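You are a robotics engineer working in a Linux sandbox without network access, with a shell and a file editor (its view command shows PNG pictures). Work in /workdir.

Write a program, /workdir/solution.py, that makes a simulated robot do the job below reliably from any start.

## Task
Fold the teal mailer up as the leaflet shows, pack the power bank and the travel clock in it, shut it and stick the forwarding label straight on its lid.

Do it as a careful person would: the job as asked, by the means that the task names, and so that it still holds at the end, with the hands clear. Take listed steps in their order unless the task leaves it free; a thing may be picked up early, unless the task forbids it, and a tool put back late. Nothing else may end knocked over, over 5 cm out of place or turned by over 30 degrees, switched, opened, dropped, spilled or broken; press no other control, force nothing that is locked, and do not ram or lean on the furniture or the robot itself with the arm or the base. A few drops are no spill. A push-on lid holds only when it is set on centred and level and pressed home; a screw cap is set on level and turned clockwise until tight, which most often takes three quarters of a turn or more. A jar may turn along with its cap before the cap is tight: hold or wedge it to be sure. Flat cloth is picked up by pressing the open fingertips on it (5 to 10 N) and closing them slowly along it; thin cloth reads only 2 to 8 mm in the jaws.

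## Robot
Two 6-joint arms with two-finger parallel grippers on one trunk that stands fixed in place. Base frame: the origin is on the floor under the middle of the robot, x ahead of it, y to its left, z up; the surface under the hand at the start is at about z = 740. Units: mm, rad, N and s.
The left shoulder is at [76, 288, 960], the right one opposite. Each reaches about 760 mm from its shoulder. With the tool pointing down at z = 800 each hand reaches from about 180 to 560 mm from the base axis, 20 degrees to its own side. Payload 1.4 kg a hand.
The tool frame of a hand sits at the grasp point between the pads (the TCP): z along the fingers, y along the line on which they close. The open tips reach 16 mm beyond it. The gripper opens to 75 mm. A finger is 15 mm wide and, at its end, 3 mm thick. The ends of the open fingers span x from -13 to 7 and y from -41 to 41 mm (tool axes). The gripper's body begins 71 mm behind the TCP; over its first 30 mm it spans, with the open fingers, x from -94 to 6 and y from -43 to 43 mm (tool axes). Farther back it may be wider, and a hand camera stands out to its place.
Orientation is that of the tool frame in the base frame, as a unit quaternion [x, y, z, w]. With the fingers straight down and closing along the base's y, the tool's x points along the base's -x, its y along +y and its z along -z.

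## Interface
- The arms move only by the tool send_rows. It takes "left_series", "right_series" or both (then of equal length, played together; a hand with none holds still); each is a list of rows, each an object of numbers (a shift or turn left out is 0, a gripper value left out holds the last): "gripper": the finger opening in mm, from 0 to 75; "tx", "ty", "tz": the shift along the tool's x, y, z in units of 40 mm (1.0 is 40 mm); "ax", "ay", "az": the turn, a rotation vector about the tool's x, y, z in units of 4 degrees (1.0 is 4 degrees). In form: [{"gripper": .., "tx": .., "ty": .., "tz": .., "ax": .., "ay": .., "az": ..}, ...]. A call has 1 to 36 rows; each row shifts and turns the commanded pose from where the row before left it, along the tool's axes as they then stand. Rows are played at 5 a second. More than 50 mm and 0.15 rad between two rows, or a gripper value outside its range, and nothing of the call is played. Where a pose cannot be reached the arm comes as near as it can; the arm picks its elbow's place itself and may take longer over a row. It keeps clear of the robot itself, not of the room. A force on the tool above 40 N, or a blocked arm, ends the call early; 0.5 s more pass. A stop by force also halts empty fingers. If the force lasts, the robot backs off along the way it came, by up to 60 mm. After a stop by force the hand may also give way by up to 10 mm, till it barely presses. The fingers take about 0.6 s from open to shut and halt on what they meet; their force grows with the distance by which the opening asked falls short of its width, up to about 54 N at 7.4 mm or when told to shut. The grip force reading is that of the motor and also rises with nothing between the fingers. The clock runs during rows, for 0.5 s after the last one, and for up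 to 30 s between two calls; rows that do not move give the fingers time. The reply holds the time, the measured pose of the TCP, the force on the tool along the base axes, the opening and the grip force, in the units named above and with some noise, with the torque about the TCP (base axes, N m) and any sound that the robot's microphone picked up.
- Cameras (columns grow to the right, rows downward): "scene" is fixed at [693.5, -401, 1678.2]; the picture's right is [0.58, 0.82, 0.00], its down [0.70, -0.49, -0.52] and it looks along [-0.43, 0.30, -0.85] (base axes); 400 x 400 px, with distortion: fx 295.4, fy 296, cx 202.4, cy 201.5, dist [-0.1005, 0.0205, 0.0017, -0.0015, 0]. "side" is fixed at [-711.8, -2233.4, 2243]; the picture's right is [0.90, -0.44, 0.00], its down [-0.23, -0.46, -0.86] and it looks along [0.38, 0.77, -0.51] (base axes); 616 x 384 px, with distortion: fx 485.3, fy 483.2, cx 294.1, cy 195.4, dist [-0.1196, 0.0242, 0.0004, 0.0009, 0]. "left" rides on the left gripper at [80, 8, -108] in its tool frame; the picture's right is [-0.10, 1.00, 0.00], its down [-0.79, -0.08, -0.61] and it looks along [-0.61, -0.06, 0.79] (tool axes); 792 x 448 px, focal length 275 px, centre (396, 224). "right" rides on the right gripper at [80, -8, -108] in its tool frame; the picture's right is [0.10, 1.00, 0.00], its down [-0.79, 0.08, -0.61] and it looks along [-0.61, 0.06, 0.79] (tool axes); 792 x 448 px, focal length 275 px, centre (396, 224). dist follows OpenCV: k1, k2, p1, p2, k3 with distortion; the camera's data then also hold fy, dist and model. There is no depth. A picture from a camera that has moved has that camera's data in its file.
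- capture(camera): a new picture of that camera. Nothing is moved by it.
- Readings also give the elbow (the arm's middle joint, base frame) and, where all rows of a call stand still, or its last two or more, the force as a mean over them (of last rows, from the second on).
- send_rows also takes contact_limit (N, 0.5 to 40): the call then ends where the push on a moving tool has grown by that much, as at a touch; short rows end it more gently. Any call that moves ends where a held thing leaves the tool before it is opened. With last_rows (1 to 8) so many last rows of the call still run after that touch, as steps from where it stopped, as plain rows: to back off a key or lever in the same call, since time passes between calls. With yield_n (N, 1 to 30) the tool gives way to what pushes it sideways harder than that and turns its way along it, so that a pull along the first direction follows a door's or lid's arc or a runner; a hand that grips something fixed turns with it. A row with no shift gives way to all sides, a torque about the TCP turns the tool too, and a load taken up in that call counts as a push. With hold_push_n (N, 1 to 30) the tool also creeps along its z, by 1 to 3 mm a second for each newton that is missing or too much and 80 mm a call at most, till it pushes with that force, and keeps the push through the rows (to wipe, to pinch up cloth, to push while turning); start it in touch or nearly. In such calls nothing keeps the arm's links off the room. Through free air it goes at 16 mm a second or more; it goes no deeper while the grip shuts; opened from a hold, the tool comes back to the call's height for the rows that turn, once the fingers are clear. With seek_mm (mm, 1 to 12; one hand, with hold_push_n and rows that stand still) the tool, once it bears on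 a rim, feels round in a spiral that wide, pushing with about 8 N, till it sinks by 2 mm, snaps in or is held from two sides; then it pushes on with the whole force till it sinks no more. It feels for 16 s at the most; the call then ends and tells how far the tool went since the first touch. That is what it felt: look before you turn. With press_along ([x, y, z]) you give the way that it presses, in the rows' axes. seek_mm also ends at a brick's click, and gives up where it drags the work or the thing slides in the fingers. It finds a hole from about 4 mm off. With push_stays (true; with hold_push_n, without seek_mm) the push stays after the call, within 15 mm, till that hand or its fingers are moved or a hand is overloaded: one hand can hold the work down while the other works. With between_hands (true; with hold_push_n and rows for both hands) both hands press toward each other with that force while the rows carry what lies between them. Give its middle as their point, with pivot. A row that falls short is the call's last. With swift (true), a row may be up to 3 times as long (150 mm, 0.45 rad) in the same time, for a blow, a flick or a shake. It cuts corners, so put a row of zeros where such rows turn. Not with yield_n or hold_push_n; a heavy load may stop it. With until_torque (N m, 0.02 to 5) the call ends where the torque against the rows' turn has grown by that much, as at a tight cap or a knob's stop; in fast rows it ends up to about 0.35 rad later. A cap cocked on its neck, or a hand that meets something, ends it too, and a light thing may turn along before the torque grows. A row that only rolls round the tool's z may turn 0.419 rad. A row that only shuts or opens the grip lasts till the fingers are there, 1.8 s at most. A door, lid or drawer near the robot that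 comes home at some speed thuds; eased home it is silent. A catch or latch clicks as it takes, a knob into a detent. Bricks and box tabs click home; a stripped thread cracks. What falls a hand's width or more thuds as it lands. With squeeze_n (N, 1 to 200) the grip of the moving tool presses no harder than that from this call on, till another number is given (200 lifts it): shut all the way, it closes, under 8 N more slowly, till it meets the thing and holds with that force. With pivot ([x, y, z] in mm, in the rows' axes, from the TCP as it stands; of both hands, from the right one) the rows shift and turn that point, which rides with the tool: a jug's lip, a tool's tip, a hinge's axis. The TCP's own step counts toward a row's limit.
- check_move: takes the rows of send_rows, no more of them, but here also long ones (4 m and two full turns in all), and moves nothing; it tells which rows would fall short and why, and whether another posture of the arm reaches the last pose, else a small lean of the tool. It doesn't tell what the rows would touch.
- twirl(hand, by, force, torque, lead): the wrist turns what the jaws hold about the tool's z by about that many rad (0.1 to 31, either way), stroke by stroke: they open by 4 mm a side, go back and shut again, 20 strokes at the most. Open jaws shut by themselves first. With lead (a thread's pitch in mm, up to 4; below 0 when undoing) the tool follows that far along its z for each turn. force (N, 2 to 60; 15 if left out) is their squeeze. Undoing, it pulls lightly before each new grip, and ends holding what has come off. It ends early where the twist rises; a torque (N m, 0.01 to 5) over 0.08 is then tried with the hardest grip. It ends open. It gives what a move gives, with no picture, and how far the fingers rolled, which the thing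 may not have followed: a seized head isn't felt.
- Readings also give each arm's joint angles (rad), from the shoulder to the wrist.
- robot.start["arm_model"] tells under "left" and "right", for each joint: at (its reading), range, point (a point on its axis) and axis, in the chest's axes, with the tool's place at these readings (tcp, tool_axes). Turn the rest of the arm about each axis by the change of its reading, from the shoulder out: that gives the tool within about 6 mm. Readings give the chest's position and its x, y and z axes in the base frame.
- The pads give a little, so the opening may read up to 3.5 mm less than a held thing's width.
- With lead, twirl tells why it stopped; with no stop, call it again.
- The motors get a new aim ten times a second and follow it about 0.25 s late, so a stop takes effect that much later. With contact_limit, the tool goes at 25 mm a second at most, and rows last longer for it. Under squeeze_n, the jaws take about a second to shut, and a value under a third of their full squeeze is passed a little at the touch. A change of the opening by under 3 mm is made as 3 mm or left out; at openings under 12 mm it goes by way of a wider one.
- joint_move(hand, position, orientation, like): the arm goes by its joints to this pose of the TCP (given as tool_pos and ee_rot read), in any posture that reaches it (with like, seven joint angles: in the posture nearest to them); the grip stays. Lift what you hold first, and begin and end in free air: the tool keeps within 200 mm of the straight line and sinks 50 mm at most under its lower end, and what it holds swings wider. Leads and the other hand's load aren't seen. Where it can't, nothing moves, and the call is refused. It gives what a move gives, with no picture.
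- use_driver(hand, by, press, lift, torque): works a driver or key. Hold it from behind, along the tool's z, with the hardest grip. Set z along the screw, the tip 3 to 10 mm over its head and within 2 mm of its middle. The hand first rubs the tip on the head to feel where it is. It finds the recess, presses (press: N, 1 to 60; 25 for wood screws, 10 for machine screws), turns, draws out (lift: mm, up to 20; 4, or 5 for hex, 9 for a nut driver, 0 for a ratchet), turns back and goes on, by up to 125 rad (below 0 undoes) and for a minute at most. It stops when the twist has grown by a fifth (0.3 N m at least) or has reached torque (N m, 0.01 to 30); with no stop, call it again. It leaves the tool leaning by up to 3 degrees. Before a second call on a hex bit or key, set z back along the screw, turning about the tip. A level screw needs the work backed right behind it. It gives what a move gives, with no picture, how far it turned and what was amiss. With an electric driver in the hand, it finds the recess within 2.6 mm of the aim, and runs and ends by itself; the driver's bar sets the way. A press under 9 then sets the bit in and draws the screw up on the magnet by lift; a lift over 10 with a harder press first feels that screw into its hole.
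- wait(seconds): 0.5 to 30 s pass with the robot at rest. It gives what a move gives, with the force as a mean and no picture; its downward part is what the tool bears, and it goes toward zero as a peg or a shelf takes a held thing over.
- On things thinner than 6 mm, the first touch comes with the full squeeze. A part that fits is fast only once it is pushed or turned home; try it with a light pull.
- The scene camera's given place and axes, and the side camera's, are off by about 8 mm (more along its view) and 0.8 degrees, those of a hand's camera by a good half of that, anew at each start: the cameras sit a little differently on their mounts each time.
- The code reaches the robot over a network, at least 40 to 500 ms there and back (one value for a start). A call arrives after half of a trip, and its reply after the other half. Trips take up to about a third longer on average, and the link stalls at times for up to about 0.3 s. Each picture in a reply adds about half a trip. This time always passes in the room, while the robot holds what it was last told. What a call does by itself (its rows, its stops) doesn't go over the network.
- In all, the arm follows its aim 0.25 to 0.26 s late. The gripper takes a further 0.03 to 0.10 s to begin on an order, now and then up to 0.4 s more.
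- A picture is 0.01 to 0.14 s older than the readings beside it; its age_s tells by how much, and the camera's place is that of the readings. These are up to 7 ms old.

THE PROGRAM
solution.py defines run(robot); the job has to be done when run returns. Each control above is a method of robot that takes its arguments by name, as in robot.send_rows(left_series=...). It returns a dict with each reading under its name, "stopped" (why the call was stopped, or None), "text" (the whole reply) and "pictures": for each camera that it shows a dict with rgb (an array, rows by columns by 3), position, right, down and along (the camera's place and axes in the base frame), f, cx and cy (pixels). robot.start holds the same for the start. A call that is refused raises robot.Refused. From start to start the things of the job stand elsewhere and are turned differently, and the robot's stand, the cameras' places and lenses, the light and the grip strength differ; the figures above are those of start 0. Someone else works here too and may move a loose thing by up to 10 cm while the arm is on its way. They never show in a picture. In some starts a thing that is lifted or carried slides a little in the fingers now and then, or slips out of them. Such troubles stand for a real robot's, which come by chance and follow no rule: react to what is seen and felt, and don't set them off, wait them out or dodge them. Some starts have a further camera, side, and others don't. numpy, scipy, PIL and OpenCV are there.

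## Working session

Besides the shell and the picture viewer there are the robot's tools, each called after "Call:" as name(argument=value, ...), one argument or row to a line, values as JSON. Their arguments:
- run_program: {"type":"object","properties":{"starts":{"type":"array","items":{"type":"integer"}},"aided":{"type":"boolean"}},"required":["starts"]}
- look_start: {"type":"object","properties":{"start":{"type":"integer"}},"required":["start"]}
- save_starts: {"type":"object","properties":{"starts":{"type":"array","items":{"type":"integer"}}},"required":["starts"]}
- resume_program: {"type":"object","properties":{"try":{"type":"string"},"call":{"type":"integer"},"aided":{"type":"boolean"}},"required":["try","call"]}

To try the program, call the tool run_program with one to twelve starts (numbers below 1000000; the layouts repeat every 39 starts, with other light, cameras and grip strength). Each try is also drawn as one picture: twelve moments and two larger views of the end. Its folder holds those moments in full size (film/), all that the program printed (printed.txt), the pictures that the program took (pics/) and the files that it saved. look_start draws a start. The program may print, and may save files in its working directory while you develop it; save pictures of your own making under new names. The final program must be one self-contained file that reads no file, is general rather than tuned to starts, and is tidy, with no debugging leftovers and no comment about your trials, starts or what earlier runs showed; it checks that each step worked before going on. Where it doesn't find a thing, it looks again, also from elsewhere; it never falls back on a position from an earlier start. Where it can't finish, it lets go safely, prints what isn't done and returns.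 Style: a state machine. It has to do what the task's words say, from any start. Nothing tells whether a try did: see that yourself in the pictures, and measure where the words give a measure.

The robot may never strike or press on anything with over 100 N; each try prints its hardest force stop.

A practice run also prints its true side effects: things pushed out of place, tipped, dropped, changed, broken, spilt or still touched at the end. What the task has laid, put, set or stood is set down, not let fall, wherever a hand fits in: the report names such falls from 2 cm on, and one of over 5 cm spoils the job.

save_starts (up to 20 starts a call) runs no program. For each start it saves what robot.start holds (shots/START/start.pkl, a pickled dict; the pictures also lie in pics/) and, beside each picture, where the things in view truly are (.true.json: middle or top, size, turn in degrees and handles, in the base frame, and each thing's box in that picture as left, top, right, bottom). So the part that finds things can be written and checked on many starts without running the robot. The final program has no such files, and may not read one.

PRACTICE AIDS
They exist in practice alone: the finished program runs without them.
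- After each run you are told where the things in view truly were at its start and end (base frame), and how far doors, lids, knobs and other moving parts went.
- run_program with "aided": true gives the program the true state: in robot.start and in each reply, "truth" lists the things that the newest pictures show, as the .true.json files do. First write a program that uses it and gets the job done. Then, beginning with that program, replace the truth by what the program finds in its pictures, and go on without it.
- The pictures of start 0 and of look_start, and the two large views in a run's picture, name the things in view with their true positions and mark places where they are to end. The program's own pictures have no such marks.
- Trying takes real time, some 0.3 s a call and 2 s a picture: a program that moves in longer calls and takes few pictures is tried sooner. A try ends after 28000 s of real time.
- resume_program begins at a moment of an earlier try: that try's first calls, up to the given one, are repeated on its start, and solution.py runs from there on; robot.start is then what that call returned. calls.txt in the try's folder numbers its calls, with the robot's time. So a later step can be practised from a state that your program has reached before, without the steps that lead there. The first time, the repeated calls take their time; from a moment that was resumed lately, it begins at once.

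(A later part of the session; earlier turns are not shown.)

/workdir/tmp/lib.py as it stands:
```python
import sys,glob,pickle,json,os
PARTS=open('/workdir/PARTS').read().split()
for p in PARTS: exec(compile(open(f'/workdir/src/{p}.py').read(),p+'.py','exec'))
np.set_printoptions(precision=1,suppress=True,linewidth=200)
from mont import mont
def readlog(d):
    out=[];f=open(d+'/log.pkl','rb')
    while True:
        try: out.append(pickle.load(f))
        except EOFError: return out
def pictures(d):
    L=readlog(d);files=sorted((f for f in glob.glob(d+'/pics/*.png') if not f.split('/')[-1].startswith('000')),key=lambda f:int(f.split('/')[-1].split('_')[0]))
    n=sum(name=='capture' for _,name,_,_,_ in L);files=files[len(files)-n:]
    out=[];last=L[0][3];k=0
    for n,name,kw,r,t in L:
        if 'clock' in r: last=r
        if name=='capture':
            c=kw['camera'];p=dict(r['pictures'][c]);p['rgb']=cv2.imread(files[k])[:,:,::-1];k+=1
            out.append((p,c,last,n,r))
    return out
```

```bash
cd /workdir; cat src/edges.py src/estimate.py src/body.py
```

```text
# ---------------------------------------------------------------- pictures

class View:
    """A picture with its lens, and the colour measures that tell card, table and gripper apart."""

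    def __init__(self, picture):
        self.rgb = np.asarray(picture['rgb'])[..., :3]
        self.focal = np.array([picture['f'], picture.get('fy', picture['f'])], float)
        self.centre = np.array([picture['cx'], picture['cy']], float) - 0.5
        axes = np.array([picture['right'], picture['down'], picture['along']], float).T
        self.stated = frame(orthonormal(axes), picture['position'])
        if 'dist' in picture:
            K = np.array([[self.focal[0], 0, self.centre[0]], [0, self.focal[1], self.centre[1]], [0, 0, 1]])
            self.rgb = cv2.undistort(np.ascontiguousarray(self.rgb), K, np.array(picture['dist'], float))
        smooth = cv2.GaussianBlur(self.rgb.astype(np.float32), (0, 0), 0.7)
        r, g, b = smooth[..., 0], smooth[..., 1], smooth[..., 2]
        self.teal = (g - r) / (g + r + 20)
        self.wood = (r - b) / (r + b + 40)
        self.red, self.green = r.copy(), g.copy()
        self.size = np.array(self.rgb.shape[1::-1])

    def project(self, points):
        """Pixels of points given in the camera's frame."""
        return points[..., :2] / np.maximum(points[..., 2:], 1.0) * self.focal + self.centre

    def rays(self, pixels):
        flat = (np.asarray(pixels, float) - self.centre) / self.focal
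        return np.concatenate([flat, np.ones_like(flat[..., :1])], -1)

    def inside(self, pixels, margin=3):
        return ((pixels >= margin) & (pixels < self.size - margin)).all(-1)


def sample(image, pixels):
    """Values of an image at a two-dimensional array of pixels."""
    pixels = np.clip(pixels, -1e4, 1e4).astype(np.float32)
    return cv2.remap(image, pixels[..., 0], pixels[..., 1], cv2.INTER_LINEAR, borderMode=cv2.BORDER_REPLICATE)


def peaks(strength, offsets):
    """Place and height of each row's highest peak, to a fraction of a step."""
    rows = np.arange(len(strength))
    k = np.clip(strength.argmax(1), 1, strength.shape[1] - 2)
    a, b, c = strength[rows, k - 1], strength[rows, k], strength[rows, k + 1]
    shift = np.clip(0.5 * (a - c) / np.minimum(a - 2 * b + c, -1e-6), -1, 1)
    return offsets[k] + shift * (offsets[1] - offsets[0]), b


def fingertip_pixels(views):
    """The two open fingertips in a hand's pictures: the only things that stay dark in all of them."""
    liveliness = [2.0 * v.rgb.max(-1) - v.rgb.min(-1) for v in views]
    image = cv2.GaussianBlur(np.percentile(liveliness, 70, axis=0).astype(np.float32), (0, 0), 0.6)
    image = cv2.resize(image[140:260, 270:522], None, fx=4, fy=4, interpolation=cv2.INTER_LINEAR)
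    tips = []
    for start in (0, 504):
        half = image[:, start:start + 504]
        dark, bright = np.percentile(half[-60:], 10), np.median(half[:160])
        count, labels, stats, _ = cv2.connectedComponentsWithStats((half < (dark + bright) / 2).astype(np.uint8))
        if count < 2:
            return None
        rows, columns = np.nonzero(labels == 1 + stats[1:, cv2.CC_STAT_AREA].argmax())
        cap = rows < rows.min() + 8
        tips.append(((columns[cap].mean() + start + 0.5) / 4 + 269.5, rows.min() / 4 + 139.5))
    return np.array(tips)


# ---------------------------------------------------------------- what is believed about arms and mailer

TIP = np.array([6.0, 39.2, 15.0])


class Shot:
    """A hand camera's picture with the motor angles at which it was taken."""

    def __init__(self, hand, view, q, load, lean, slack=1.0):
        self.hand, self.view, self.q, self.load, self.lean, self.slack = hand, view, q, load, lean, slack
        self.camera = None


class Edges:
    """Places in one picture at which edges of the card were found."""

    def __init__(self, shot, points, owner, normal, found, weight, sought):
        self.shot, self.points, self.owner, self.normal = shot, points, owner, normal
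        self.found, self.weight, self.sought = found, weight, sought
        self.miss = np.zeros(len(points))


class Belief:
    """One Gaussian over both arms' error terms, the mailer's place and its crease angles."""
    ARM = {'left': slice(0, ArmModel.SIZE), 'right': slice(ArmModel.SIZE, 2 * ArmModel.SIZE)}
    PLACE = slice(2 * ArmModel.SIZE, 2 * ArmModel.SIZE + 6)
    SHAPE = slice(PLACE.stop, PLACE.stop + BLANK.count)
    SIZE = SHAPE.stop
    WOBBLE = np.array([0.7, 0.7, 0.7, 0.2, 0.2, 0.2])

    def __init__(self, models):
        self.models = models
        self.mean = np.r_[ArmModel.MEAN, ArmModel.MEAN, 400, 0, TABLE_Z + CARD / 2, 0, 0, -90, np.zeros(BLANK.count)]
        self.cov = np.diag(np.r_[ArmModel.SPREAD, ArmModel.SPREAD, 30, 30, 0.05, 0.02, 0.02, 8,
                                 np.full(BLANK.count, 0.02)] ** 2)

    def box(self, mean=None):
        place = (self.mean if mean is None else mean)[self.PLACE]
        return frame(rot_z(place[5]) @ rot_exp(np.radians([place[3], place[4], 0])), place[:3])

    @property
    def shape(self):
        return self.mean[self.SHAPE]

    def angle(self, name):
        return self.shape[BLANK.index[name]]

    def doubt(self, name):
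        i = self.SHAPE.start + BLANK.index[name]
        return np.sqrt(self.cov[i, i])

    def reset(self, i, value, spread):
        self.cov[i, :] = self.cov[:, i] = 0
        self.cov[i, i], self.mean[i] = spread ** 2, value

    def expect(self, name, angle, spread):
        self.reset(self.SHAPE.start + BLANK.index[name], angle, spread)

    def put(self, x, y, yaw, shift, twist):
        for k, value, spread in ((0, x, shift), (1, y, shift), (5, yaw, twist)):
            self.reset(self.PLACE.start + k, value, spread)

    def loosen(self, shift, twist):
        for k, spread in ((0, shift), (1, shift), (5, twist)):
            self.cov[self.PLACE.start + k, self.PLACE.start + k] += spread ** 2

    def publish(self):
        for hand in HANDS:
            self.models[hand].terms = self.mean[self.ARM[hand]].copy()

    def see_fingertips(self, hand, view, pixels):
        """Fix the camera's place on the hand from where it sees the open fingertips."""
        model, part = self.models[hand], self.ARM[hand]
        tips = np.array([TIP * (1, -1, 1), TIP])

        def pixels_at(terms):
            return view.project(apply(inverse(model.true_mount(terms)), tips)).ravel()
        mean = self.mean.copy()
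        for _ in range(4):
            now = pixels_at(mean[part])
            H = np.zeros((4, self.SIZE))
            for k in range(24, 30):
                H[:, part.start + k] = (pixels_at(mean[part] + 0.01 * np.eye(ArmModel.SIZE)[k]) - now) / 0.01
            gain = self.cov @ H.T @ np.linalg.inv(H @ self.cov @ H.T + 0.3 ** 2 * np.eye(4))
            mean = self.mean + gain @ (pixels.ravel() - now + H @ (mean - self.mean))
        if np.abs(pixels_at(mean[part]) - pixels.ravel()).max() > 1.5:
            return False
        self.mean, self.cov = mean, self.cov - gain @ H @ self.cov
        self.publish()
        return True

    def camera(self, shot, mean, wobble):
        C, J = self.models[shot.hand].camera(mean[self.ARM[shot.hand]], shot.q, shot.load, shot.lean)
        return frame(rot_exp(np.radians(wobble[3:])) @ C[:3, :3], C[:3, 3] + wobble[:3]), J

    def find_edges(self, shot, C, mean, reach):
        """Seek the card's outline across each edge that the camera should see, within reach pixels."""
        view, frames = shot.view, BLANK.frames(mean[self.SHAPE])
        to_camera = inverse(C) @ self.box(mean)
        eye = inverse(to_camera)[:3, 3]
        R, t = frames[BLANK.owner, :3, :3], frames[BLANK.owner, :3, 3]
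        middle, along, outward = (np.einsum('nij,nj->ni', R, v) for v in (BLANK.edge, BLANK.along, BLANK.outward))
        middle, face = middle + t, R[:, :, 2]
        sight = middle - eye
        distance = np.linalg.norm(sight, axis=1)
        across = cross(along, sight)
        across /= np.linalg.norm(across, axis=1)[:, None] + 1e-9
        across *= np.where((across * outward).sum(1) < 0, -1, 1)[:, None]
        lift = np.sign((across * face).sum(1)) * CARD / 2
        rim = middle + lift[:, None] * face
        seen = apply(to_camera, rim)
        pixels = view.project(seen)
        keep = (seen[:, 2] > 20) & view.inside(pixels, 6) & (np.abs((along * sight).sum(1)) < 0.97 * distance)
        step = (distance / view.focal[0])[:, None] * across
        hits = BLANK.cast(frames, eye, middle - 0.5 * outward)
        keep &= ~(hits < 1 - 4.0 / distance).any(0)
        for pixels_out in (2.0, 5.0):
            keep &= ~np.isfinite(BLANK.cast(frames, eye, rim + pixels_out * step)).any(0)
        chosen = np.flatnonzero(keep)
        if len(chosen) < 5:
            return None
        pixels = pixels[chosen]
        tangent = view.project(apply(to_camera, (rim + along)[chosen])) - pixels
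        normal = np.c_[tangent[:, 1], -tangent[:, 0]] / (np.linalg.norm(tangent, axis=1)[:, None] + 1e-9)
        normal *= np.sign(((view.project(apply(to_camera, (rim + step)[chosen])) - pixels) * normal).sum(1))[:, None]
        offsets = np.arange(-reach - 4, reach + 4.01, 0.5)
        line = pixels[:, None] + offsets[None, :, None] * normal[:, None]
        teal, wood, red = sample(view.teal, line), sample(view.wood, line), sample(view.red, line)
        rise = (red[:, 9:-7] - red[:, 7:-9]) * ((teal[:, :-16] > 0.12) & (wood[:, 16:] > 0.08))
        offsets = offsets[8:-8]
        shift, height = peaks(rise * np.exp(-(offsets / reach) ** 2 / 4), offsets)
        good = height > 4
        points = BLANK.edge[chosen] + lift[chosen, None] * (0, 0, 1)
        return Edges(shot, points[good], BLANK.owner[chosen][good], normal[good],
                     (pixels + shift[:, None] * normal)[good], np.ones(good.sum()), len(chosen))

    def linearise(self, edges, C, camera_jacobian, mean):
        """Pixel misses of the found edges, and their change with the state and with the picture's wobble."""
        view, box = edges.shot.view, self.box(mean)
        frames = box @ BLANK.frames(mean[self.SHAPE])
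        world = np.einsum('nij,nj->ni', frames[edges.owner, :3, :3], edges.points) + frames[edges.owner, :3, 3]
        seen = apply(inverse(C), world)
        seen[:, 2] = np.maximum(seen[:, 2], 5.0)
        edges.miss = ((edges.found - view.project(seen)) * edges.normal).sum(1)
        scaled = edges.normal * view.focal / seen[:, 2:]
        pull = np.c_[scaled, -(scaled * seen[:, :2]).sum(1) / seen[:, 2]] @ C[:3, :3].T
        by_camera = -np.c_[pull, cross(world - C[:3, 3], pull)]
        J = np.zeros((len(world), self.SIZE))
        J[:, self.ARM[edges.shot.hand]] = by_camera @ camera_jacobian
        box_axes = np.c_[box[:3, :2], (0, 0, 1)]
        J[:, self.PLACE] = np.c_[pull, np.radians(cross(world - box[:3, 3], pull) @ box_axes)]
        axes = np.einsum('kij,kj->ki', frames[:, :3, :3], BLANK.axis)
        pivots = np.einsum('kij,kj->ki', frames[:, :3, :3], BLANK.pivot) + frames[:, :3, 3]
        swing = cross(world, pull) @ axes.T - pull @ cross(axes, pivots).T
        J[:, self.SHAPE] = np.radians(swing) * BLANK.carries[:, edges.owner].T
        J[:, self.SHAPE.start] = 0
        return J, by_camera * np.r_[1, 1, 1, np.radians([1, 1, 1])]

    def fit(self, shots, reaches=(14, 9, 6, 4, 3), start=None):
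        """Fit the pictures. Gives the mean, covariance and edges; the belief itself is left as it is."""
        size = self.SIZE + 6 * len(shots)
        prior = np.r_[self.mean, np.zeros(size - self.SIZE)]
        knowledge = np.zeros((size, size))
        knowledge[:self.SIZE, :self.SIZE] = np.linalg.inv(self.cov)
        wobbles = [slice(self.SIZE + 6 * i, self.SIZE + 6 * i + 6) for i in range(len(shots))]
        for shot, part in zip(shots, wobbles):
            knowledge[part, part] = np.diag((shot.slack * self.WOBBLE) ** -2)
        x = prior.copy()
        if start is not None:
            x[:self.SIZE] = start
        for reach in reaches:
            found = [self.find_edges(shot, self.camera(shot, x, x[part])[0], x, reach)
                     for shot, part in zip(shots, wobbles)]
            for _ in range(3):
                H, g = knowledge.copy(), knowledge @ (prior - x)
                for shot, part, edges in zip(shots, wobbles, found):
                    shot.camera, camera_jacobian = self.camera(shot, x, x[part])
                    if edges is None or not len(edges.points):
                        continue
                    J = np.zeros((len(edges.points), size))
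                    J[:, :self.SIZE], J[:, part] = self.linearise(edges, shot.camera, camera_jacobian, x)
                    noise = 0.3 * reach
                    weight = edges.weight / noise ** 2 / (1 + (edges.miss / noise) ** 2)
                    H += J.T @ (J * weight[:, None])
                    g += J.T @ (edges.miss * weight)
                x = x + np.linalg.solve(H, g)
        return x[:self.SIZE], np.linalg.inv(H)[:self.SIZE, :self.SIZE], [e for e in found if e is not None]

    def adopt(self, mean, cov):
        self.mean, self.cov = mean.copy(), (cov + cov.T) / 2
        self.publish()


# ---------------------------------------------------------------- the arms' bulk, as balls

class Bulk:
    """Balls that cover an arm: the two fingers, the hand with its camera, the wrist, forearm and upper arm."""
    FINGER = np.array([(-2, 1.5, 13, 3), (3, 1.5, 13, 3), (-8, 3, 4, 4.5), (2, 3, 4, 4.5), (-17, 4, -7, 6), (-7, 4, -7, 6),
                       (3, 4, -7, 6), (-28, 6, -21, 8), (-13, 6, -21, 8), (3, 6, -21, 8), (-42, 8, -37, 10),
                       (-20, 8, -37, 10), (3, 9, -37, 11), (-80, 10, -55, 12), (-58, 10, -52, 13), (-36, 10, -54, 13),
                       (-15, 10, -54, 13), (4, 10, -54, 13)])
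    PALM = np.array([(x, y, -77, 17) for x in (-82, -55, -30, -6) for y in (-30, 0, 30)]
                    + [(-44, 0, z, 31) for z in (-105, -130, -155, -180)] + [(-83, 0, -98, 16)]
                    + [(x, 0, -123, 6) for x in (-5, 8, 21, 34, 47, 60)] + [(83, 0, -120, 21)])
    HAND = np.r_[FINGER, FINGER * (1, -1, 1, 1), PALM]
    FINGERS = 2 * len(FINGER)
    SPREAD = np.r_[np.repeat([0.5, -0.5], len(FINGER)), np.zeros(len(PALM))][:, None] * Y
    RADII = np.r_[HAND[:, 3], 36, 38, 32, 38, 38, np.full(7, 36), np.full(5, 48)]
    LOWER = len(RADII) - 12
    AT_WORK = np.r_[np.maximum(0, 16 + 0.17 * (HAND[:, 2] - 16)), np.zeros(len(RADII) - len(HAND))]
    LARGE = np.flatnonzero(RADII >= 6)

    @classmethod
    def centres(cls, links, opening):
        T, points, axes = links
        local = cls.HAND[:, :3] + np.asarray(opening, float)[..., None, None] * cls.SPREAD
        shoulder, elbow, knuckle, motor = (points[..., [i], :] for i in (1, 2, 3, 4))
        wrist, hinge = apply(T, WRIST)[..., None, :], axes[..., [3], :]
        crook = elbow + 60 * unit(cross(hinge, elbow - knuckle) + 0.245 * (knuckle - elbow))
        return np.concatenate([
            local @ np.swapaxes(T[..., :3, :3], -1, -2) + T[..., None, :3, 3],
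            wrist + np.c_[[45, 72]] * unit(motor - wrist), (knuckle + motor) / 2, knuckle + np.c_[[15, -15]] * hinge,
            crook + np.c_[np.linspace(0, 0.86, 7)] * (knuckle - crook),
            shoulder + np.c_[np.linspace(0.2, 1, 5)] * (elbow - shoulder)], -2)

    @classmethod
    def between(cls, a, b):
        """The gap from each ball of an arm (.., ball, 3) to another arm in any of its poses."""
        b = b[..., cls.LARGE, :].reshape(-1, 3)
        squared = (a ** 2).sum(-1)[..., None] + (b ** 2).sum(-1) - 2 * a @ b.T
        radii = np.resize(cls.RADII[cls.LARGE], len(b))
        return (np.sqrt(np.maximum(squared, 0)) - radii).min(-1) - cls.RADII


class Block:
    """A thing in the way, as a box with a frame and half sizes."""

    def __init__(self, pose, half):
        self.pose, self.half = pose, np.array(half, float)

    def gaps(self, points):
        return np.linalg.norm(np.maximum(np.abs(apply(inverse(self.pose), points)) - self.half, 0), axis=-1)


STAND = Block(frame(None, (0, 0, 805)), (156, 417, 45))
```

```bash
cd /workdir; cat src/motion.py src/plan.py
```

```text
# ---------------------------------------------------------------- moving the arms

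TIP_END = np.array([0.0, 0.0, 16.0])
WIDE = 75.0


class Arm:
    """One arm: its readings, the pose last commanded, and commands that make up for the joints' friction."""
    FRICTION = np.radians([0.33, 1.1, 0.65, 0.45, 0.62, 0.45])

    def __init__(self, hand, start):
        self.hand = hand
        chest = frame(orthonormal(np.array(start['chest axes']).T), start['chest position'])
        self.chain = Chain(start['arm_model'][hand], chest, SIDE[hand])
        self.model = ArmModel(self.chain)
        self.read(start)
        self.resync()
        self.opening = min(self.width, WIDE)

    def read(self, reply):
        self.stated = frame(Rotation.from_quat(reply[self.hand + '_ee_rot']).as_matrix(), reply[self.hand + '_tool_pos'])
        self.q = self.chain.refine(self.stated, np.array(reply[self.hand + '_joint angles'])[JOINTS])
        self.width = reply[self.hand + '_grip_width']
        self.force = np.array(reply[self.hand + '_contact_force'])

    def resync(self):
        self.command, self.q_command = self.stated.copy(), self.q.copy()

    @property
    def lean(self):
        """Which way each joint is being urged, from -1 to 1."""
        return np.clip((self.q_command - self.q) / self.FRICTION, -1, 1)

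    @property
    def tool(self):
        return self.model.links(self.q, self.lean)[0]

    @property
    def balls(self):
        """The arm where it is, and where the robot takes its command to put it."""
        return np.array([Bulk.centres(links, self.width)
                         for links in (self.model.links(self.q), self.chain.forward(self.q_command))])

    def joint_path(self, frames):
        path, margin = self.model.solve(frames)
        if margin.min() < -4:
            raise Setback(f'the {self.hand} arm cannot reach that far')
        return path

    def commands(self, path, forces=None, point=TIP_END):
        """Commands that lead each joint by its friction along a path, and bear with forces at a tool point."""
        lead, last, out = self.lean * self.FRICTION, self.q, []
        for q in path:
            lead = np.clip(lead + 12 * (q - last), -self.FRICTION, self.FRICTION)
            out.append(q + lead)
            last = q
        return np.array(out) + (0 if forces is None else self.model.strain(path, forces, point))

    def even(self, commands, openings):
        """Commands with their openings, and steps put in wherever one would be too long for a row."""
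        commands = np.clip(commands, *(self.chain.limits + (0.004, -0.004)).T)
        openings = np.broadcast_to(self.opening if openings is None else openings, len(commands))
        joints = np.r_[[self.q_command], commands]
        frames, out = self.chain.forward(joints)[0], []
        for i, opening in enumerate(openings):
            distance, angle = apart(frames[i], frames[i + 1])
            count = int(np.ceil(max(distance / 44, angle / 7.6, 1e-6)))
            out += [(q, opening) for q in np.linspace(joints[i], joints[i + 1], count + 1)[1:]]
        return out

    def rows(self, steps):
        rows = []
        for q, opening in steps:
            T = self.chain.forward(q)[0]
            step = inverse(self.command) @ T
            values = np.r_[step[:3, 3] / 40, np.degrees(rot_log(step[:3, :3])) / 4]
            rows.append(dict(zip(('tx', 'ty', 'tz', 'ax', 'ay', 'az'), map(float, values))))
            if opening != self.opening:
                rows[-1]['gripper'] = self.opening = float(np.clip(opening, 0, WIDE))
            self.command, self.q_command = T, q
        return rows


class Rig:
    """Both arms and the robot that plays their rows."""

    def __init__(self, robot):
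        self.robot, self.heard, self.slips = robot, '', 0
        self.arms = {hand: Arm(hand, robot.start) for hand in HANDS}

    def play(self, moves, rest=0, **options):
        """Play commands and openings, given per hand. A stop is a setback unless a contact limit asks for one."""
        steps = {hand: self.arms[hand].even(*move) for hand, move in moves.items()}
        length = max(map(len, steps.values())) + rest
        steps = {hand: some + [some[-1]] * (length - len(some)) for hand, some in steps.items()}
        for first in range(0, length, 36):
            series = {hand + '_series': self.arms[hand].rows(some[first:first + 36]) for hand, some in steps.items()}
            reply = self.robot.send_rows(**series, **options)
            self.heard += ''.join(line for line in reply['text'].splitlines() if 'heard' in line)
            for arm in self.arms.values():
                arm.read(reply)
            if not reply['stopped'] and 'short by' not in reply['text']:
                continue
            left = {hand: ([arm.q_command], None) for hand, arm in self.arms.items()}
            for arm in self.arms.values():
                arm.resync()
            slip = re.search(r'row (\d+).*left the tool', reply['text'])
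            if slip:
                self.slips += 1
                first = min(first + int(slip[1]), length - 1)
                left.update({hand: tuple(zip(*some[first:])) for hand, some in steps.items()})
                return self.play(left, **options)
            if 'contact_limit' in options:
                return False
            raise Setback(f"a move ended early: {reply['stopped'] or 'it fell short'}")
        return True

    def along(self, hand, goals, openings=None, forces=None, point=TIP_END, step=15.0, angle=5.0):
        """Commands and openings for a path through goals; openings and forces are given at the goals."""
        arm = self.arms[hand]
        goals = np.reshape(goals, (-1, 4, 4))
        pieces = [densify(a, [b], step, angle, point) for a, b in zip([arm.tool, *goals], goals)]
        ends = np.cumsum([len(piece) for piece in pieces]) - 1
        rows = np.arange(ends[-1] + 1)
        if openings is not None:
            openings = np.interp(rows, ends, np.broadcast_to(openings, len(goals)))
        if forces is not None:
            forces = np.array([np.interp(rows, ends, part) for part in np.broadcast_to(forces, (len(goals), 3)).T]).T
        return arm.commands(arm.joint_path(np.concatenate(pieces)), forces, point), openings

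    def move(self, hand, goals, openings=None, forces=None, point=TIP_END, step=15.0, angle=5.0, **options):
        return self.play({hand: self.along(hand, goals, openings, forces, point, step, angle)}, **options)

    def grip(self, hand, opening, rest=2, **options):
        """Work the fingers alone. Gives the width that they come to."""
        arm = self.arms[hand]
        self.play({hand: ([arm.q_command], opening)}, rest, **options)
        return arm.width

    def settle(self, hand, goal, point=TIP_END, tolerance=1.2):
        """Work off what the soft joints leave between the tool and its goal."""
        arm = self.arms[hand]
        for _ in range(3):
            if apart(arm.tool, goal, point)[0] < tolerance:
                break
            error = arm.joint_path(goal) - arm.q
            urge, need = arm.q_command - arm.q, np.sign(error) * arm.FRICTION
            slipping = np.sign(error) * (urge - need) > -0.3 * arm.FRICTION
            urge = np.where(np.abs(error) > np.radians(0.08), np.where(slipping, urge, need) + error, urge)
            self.play({hand: ([arm.q + urge], None)}, rest=2)

    def shot(self, hand, slack=1.0):
        arm = self.arms[hand]
        view = View(self.robot.capture(camera=hand)['pictures'][hand])
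        q = arm.chain.refine(view.stated @ inverse(arm.model.mount), arm.q)
        return Shot(hand, view, q, arm.model.load(q), arm.lean, slack)


# ---------------------------------------------------------------- choosing strokes and routes

class Leg:
    """Part of a stroke: tool poses in the box frame, with the opening, push and mailer's shape at each."""

    def __init__(self, poses, opening, shape, point=TIP_END, touches=(), press=0.0, way=-UP):
        self.poses, self.point = poses, np.reshape(point, (-1, 3))[0]
        count = poses.shape[:-2]
        self.openings, self.shape = np.broadcast_to(opening, count), shape
        self.touches = np.isin(BLANK.names, touches)
        self.forces = np.broadcast_to(press, count)[..., None] * way


class Family:
    """A kind of stroke: a function that gives its cost and named legs, and the values to try for its arguments."""

    def __init__(self, build, **values):
        self.build, self.names = build, list(values)
        self.rows = np.array(list(itertools.product(*values.values())), float)

    def poses(self, shape):
        cost, legs = self.build(shape, **{name: self.rows[:, [i]] for i, name in enumerate(self.names)})
        poses = [np.broadcast_to(leg.poses, (len(self.rows),) + leg.poses.shape[-3:]) for leg in legs.values()]
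        return np.broadcast_to(cost, (len(self.rows), 1))[:, 0], np.concatenate(poses, 1)


class Stroke:
    """One member of a family, for one hand."""

    def __init__(self, family, row, hand, shape):
        self.family, self.hand = family, hand
        self.values = dict(zip(family.names, family.rows[row, :, None]))
        self.margin, self.balls = 0.0, None
        self.reshape(shape)

    def reshape(self, shape):
        cost, self.legs = self.family.build(shape, **self.values)
        self.cost = float(np.sum(cost))

    @property
    def score(self):
        return min(self.margin, Planner.AMPLE) - self.cost


class Planner:
    """Knows what is in the way, and finds strokes and routes that keep clear of it."""
    AMPLE, BERTH, APART = 14.0, 28.0, 14.0

    def __init__(self, arms, belief):
        self.arms, self.belief = arms, belief
        self.blocks = {'stand': STAND}
        self.random = np.random.default_rng(0)

    def room_gaps(self, balls, ignore=()):
        gaps = balls[..., 2] - TABLE_Z
        for name, block in self.blocks.items():
            if name not in ignore:
                gaps = np.minimum(gaps, np.where(np.arange(len(Bulk.RADII)) < Bulk.LOWER, block.gaps(balls), np.inf))
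        return gaps - Bulk.RADII

    def rate(self, stroke, box, ignore=()):
        """The least room that a stroke has, to things (mm) or to the joints' limits (degrees)."""
        arm, margins, swept = self.arms[stroke.hand], [], []
        for leg in stroke.legs.values():
            q, spare = arm.model.solve(box @ leg.poses, exact=False)
            urged = q + arm.model.strain(q, rotate(box[:3, :3], leg.forces), leg.point)
            balls, commanded = (Bulk.centres(links, leg.openings) for links in (arm.model.links(q), arm.chain.forward(urged)))
            card = BLANK.gaps(box @ BLANK.frames(leg.shape), balls) - Bulk.RADII
            card[:, leg.touches, :Bulk.FINGERS] = np.inf
            gaps = np.minimum(card.min(1), self.room_gaps(balls, ignore)) + Bulk.AT_WORK
            margins += [spare.min(), arm.model.spare(urged).min() + 4, gaps.min(), self.body_gap(commanded).min(),
                        50 - np.degrees(np.abs(np.diff(q, axis=0)).max(initial=0))]
            swept.append([balls, commanded])
        stroke.margin, stroke.balls = min(margins), np.concatenate(swept, 1)

    @staticmethod
    def body_gap(commanded):
        """The room left before the robot would refuse a command as too near its own stand."""
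        return (STAND.gaps(commanded) - Bulk.RADII)[..., :Bulk.LOWER].min(-1) - 12

    def strokes(self, families, box, shape, hands=HANDS, count=1, limit=150, ignore=(), least=0):
        """The best strokes of some families, the best first."""
        promising = []
        for family in families:
            cost, poses = family.poses(shape)
            for hand in hands:
                spare = self.arms[hand].model.solve(box @ poses, exact=False)[1].min(1)
                bound = np.minimum(spare, self.AMPLE) - cost
                promising += [(bound[row], family, row, hand) for row in np.flatnonzero(spare > 0)]
        promising.sort(key=lambda entry: -entry[0])
        found = []
        for bound, family, row, hand in promising[:limit]:
            if len(found) >= count and found[count - 1].score >= bound:
                break
            stroke = Stroke(family, row, hand, shape)
            self.rate(stroke, box, ignore)
            if stroke.margin > least:
                found = sorted(found + [stroke], key=lambda s: -s.score)
        return found[:count]

    def pair(self, works, holds, box, shape):
        """The best stroke for one hand together with a hold for the other, and their score."""
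        best = None, None, -np.inf
        for hand in HANDS:
            workers = self.strokes(works, box, shape, [hand], count=10)
            if not workers:
                continue
            shapes = np.concatenate([np.reshape(leg.shape, (-1, BLANK.count)) for leg in workers[0].legs.values()])
            panels = box @ BLANK.frames(shapes)
            for hold in self.strokes(holds, box, shape, [OTHER[hand]], count=60):
                pressed = hold.balls[:, -1]
                card = BLANK.gaps(panels, pressed[0]) - Bulk.RADII + Bulk.AT_WORK
                card[:, hold.legs['press'].touches, :Bulk.FINGERS] = np.inf
                for work in workers:
                    margin, cost = min(work.margin, hold.margin, card.min(), self.AMPLE), work.cost + hold.cost
                    if margin > 0 and margin - cost > best[2]:
                        margin = min(margin, min(map(np.min, map(Bulk.between, pressed, work.balls))) - self.APART)
                        if margin > 0 and margin - cost > best[2]:
                            best = work, hold, margin - cost
        return best

    def twins(self, families, box, shape):
        """The best strokes that two hands can make at once, one of each family, and their score."""
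        best = None, None, -np.inf
        for hand in HANDS:
            firsts = self.strokes(families[:1], box, shape, [hand], count=4)
            for second in self.strokes(families[1:], box, shape, [OTHER[hand]], count=4) if firsts else ():
                for first in firsts:
                    gap = min(map(np.min, map(Bulk.between, first.balls, second.balls))) - self.APART
                    margin = min(first.margin, second.margin, gap, self.AMPLE)
                    if margin > 0 and margin - first.cost - second.cost > best[2]:
                        best = first, second, margin - first.cost - second.cost
        return best

    def route(self, hand, goal, opening):
        """Joint angles by way of which the hand gets to a frame, clear of everything."""
        arm, others = self.arms[hand], self.arms[OTHER[hand]].balls
        panels = self.belief.box() @ BLANK.frames(self.belief.shape)

        def gaps(q):
            balls, commanded = (Bulk.centres(links, opening) for links in (arm.model.links(q), arm.chain.forward(q)))
            card = BLANK.gaps(panels, balls).min(-2) - Bulk.RADII
            arms = np.minimum(Bulk.between(balls, others[0]), Bulk.between(commanded, others[1]))
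            return np.minimum(np.min([card, self.room_gaps(balls), arms], (0, -1)), self.body_gap(commanded) + 12)

        def length(a, b):
            return np.linalg.norm((a - b) * (400, 400, 330, 230, 180, 110), axis=-1)
        ends = np.array([arm.q, arm.joint_path(goal)])
        end_gaps = gaps(ends)

        def clear(q):
            allowed = np.min([gap + 0.2 * length(q, end) for gap, end in zip(end_gaps, ends)], 0)
            return gaps(q) > np.minimum(self.BERTH, allowed) - 3
        backed = [frame(None, up * UP) @ T @ frame(None, -back * UP) for T in (arm.tool, goal)
                  for back, up in ((40, 0), (90, 0), (0, 40), (0, 90), (60, 60), (30, 150))]
        backed, spare = arm.model.solve(np.array(backed), exact=False)
        about = ends[0] + self.random.uniform(-0.2, 1.2, (90, 1)) * (ends[1] - ends[0])
        about += self.random.normal((0, -0.25, 0, -0.1, 0, 0), (0.3, 0.3, 0.25, 0.4, 0.3, 0.4), (90, 6))
        nodes = np.r_[backed[spare > 0], np.clip(about, *(arm.chain.limits + (0.15, -0.15)).T)]
        nodes = np.r_[ends, nodes[clear(nodes)]]
        costs, checked = length(nodes[:, None], nodes) + 40, set()
        for _ in range(400):
            before = csgraph.dijkstra(csr_matrix(costs), indices=1, return_predecessors=True)[1]
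            if before[0] < 0:
                break
            way = [0]
            while way[-1] != 1:
                way.append(before[way[-1]])
            for a, b in zip(way, way[1:]):
                if (a, b) not in checked and not clear(np.linspace(nodes[a], nodes[b], int(costs[a, b] / 14))).all():
                    costs[a, b] = costs[b, a] = 0
                    break
                checked.add((a, b))
            else:
                return self.paced(nodes[way], length)
        raise Setback(f'the {hand} hand has no free way')

    @staticmethod
    def paced(corners, length):
        """Rows along straight lines of joint angles, slow at the corners."""
        rows = []
        for a, b in zip(corners, corners[1:]):
            t = np.linspace(0, 1, int(length(a, b) / 32) + 3)[1:, None]
            rows.append(a + (b - a) * (t - 0.7 * np.sin(2 * np.pi * t) / (2 * np.pi)))
        return np.concatenate(rows)
```

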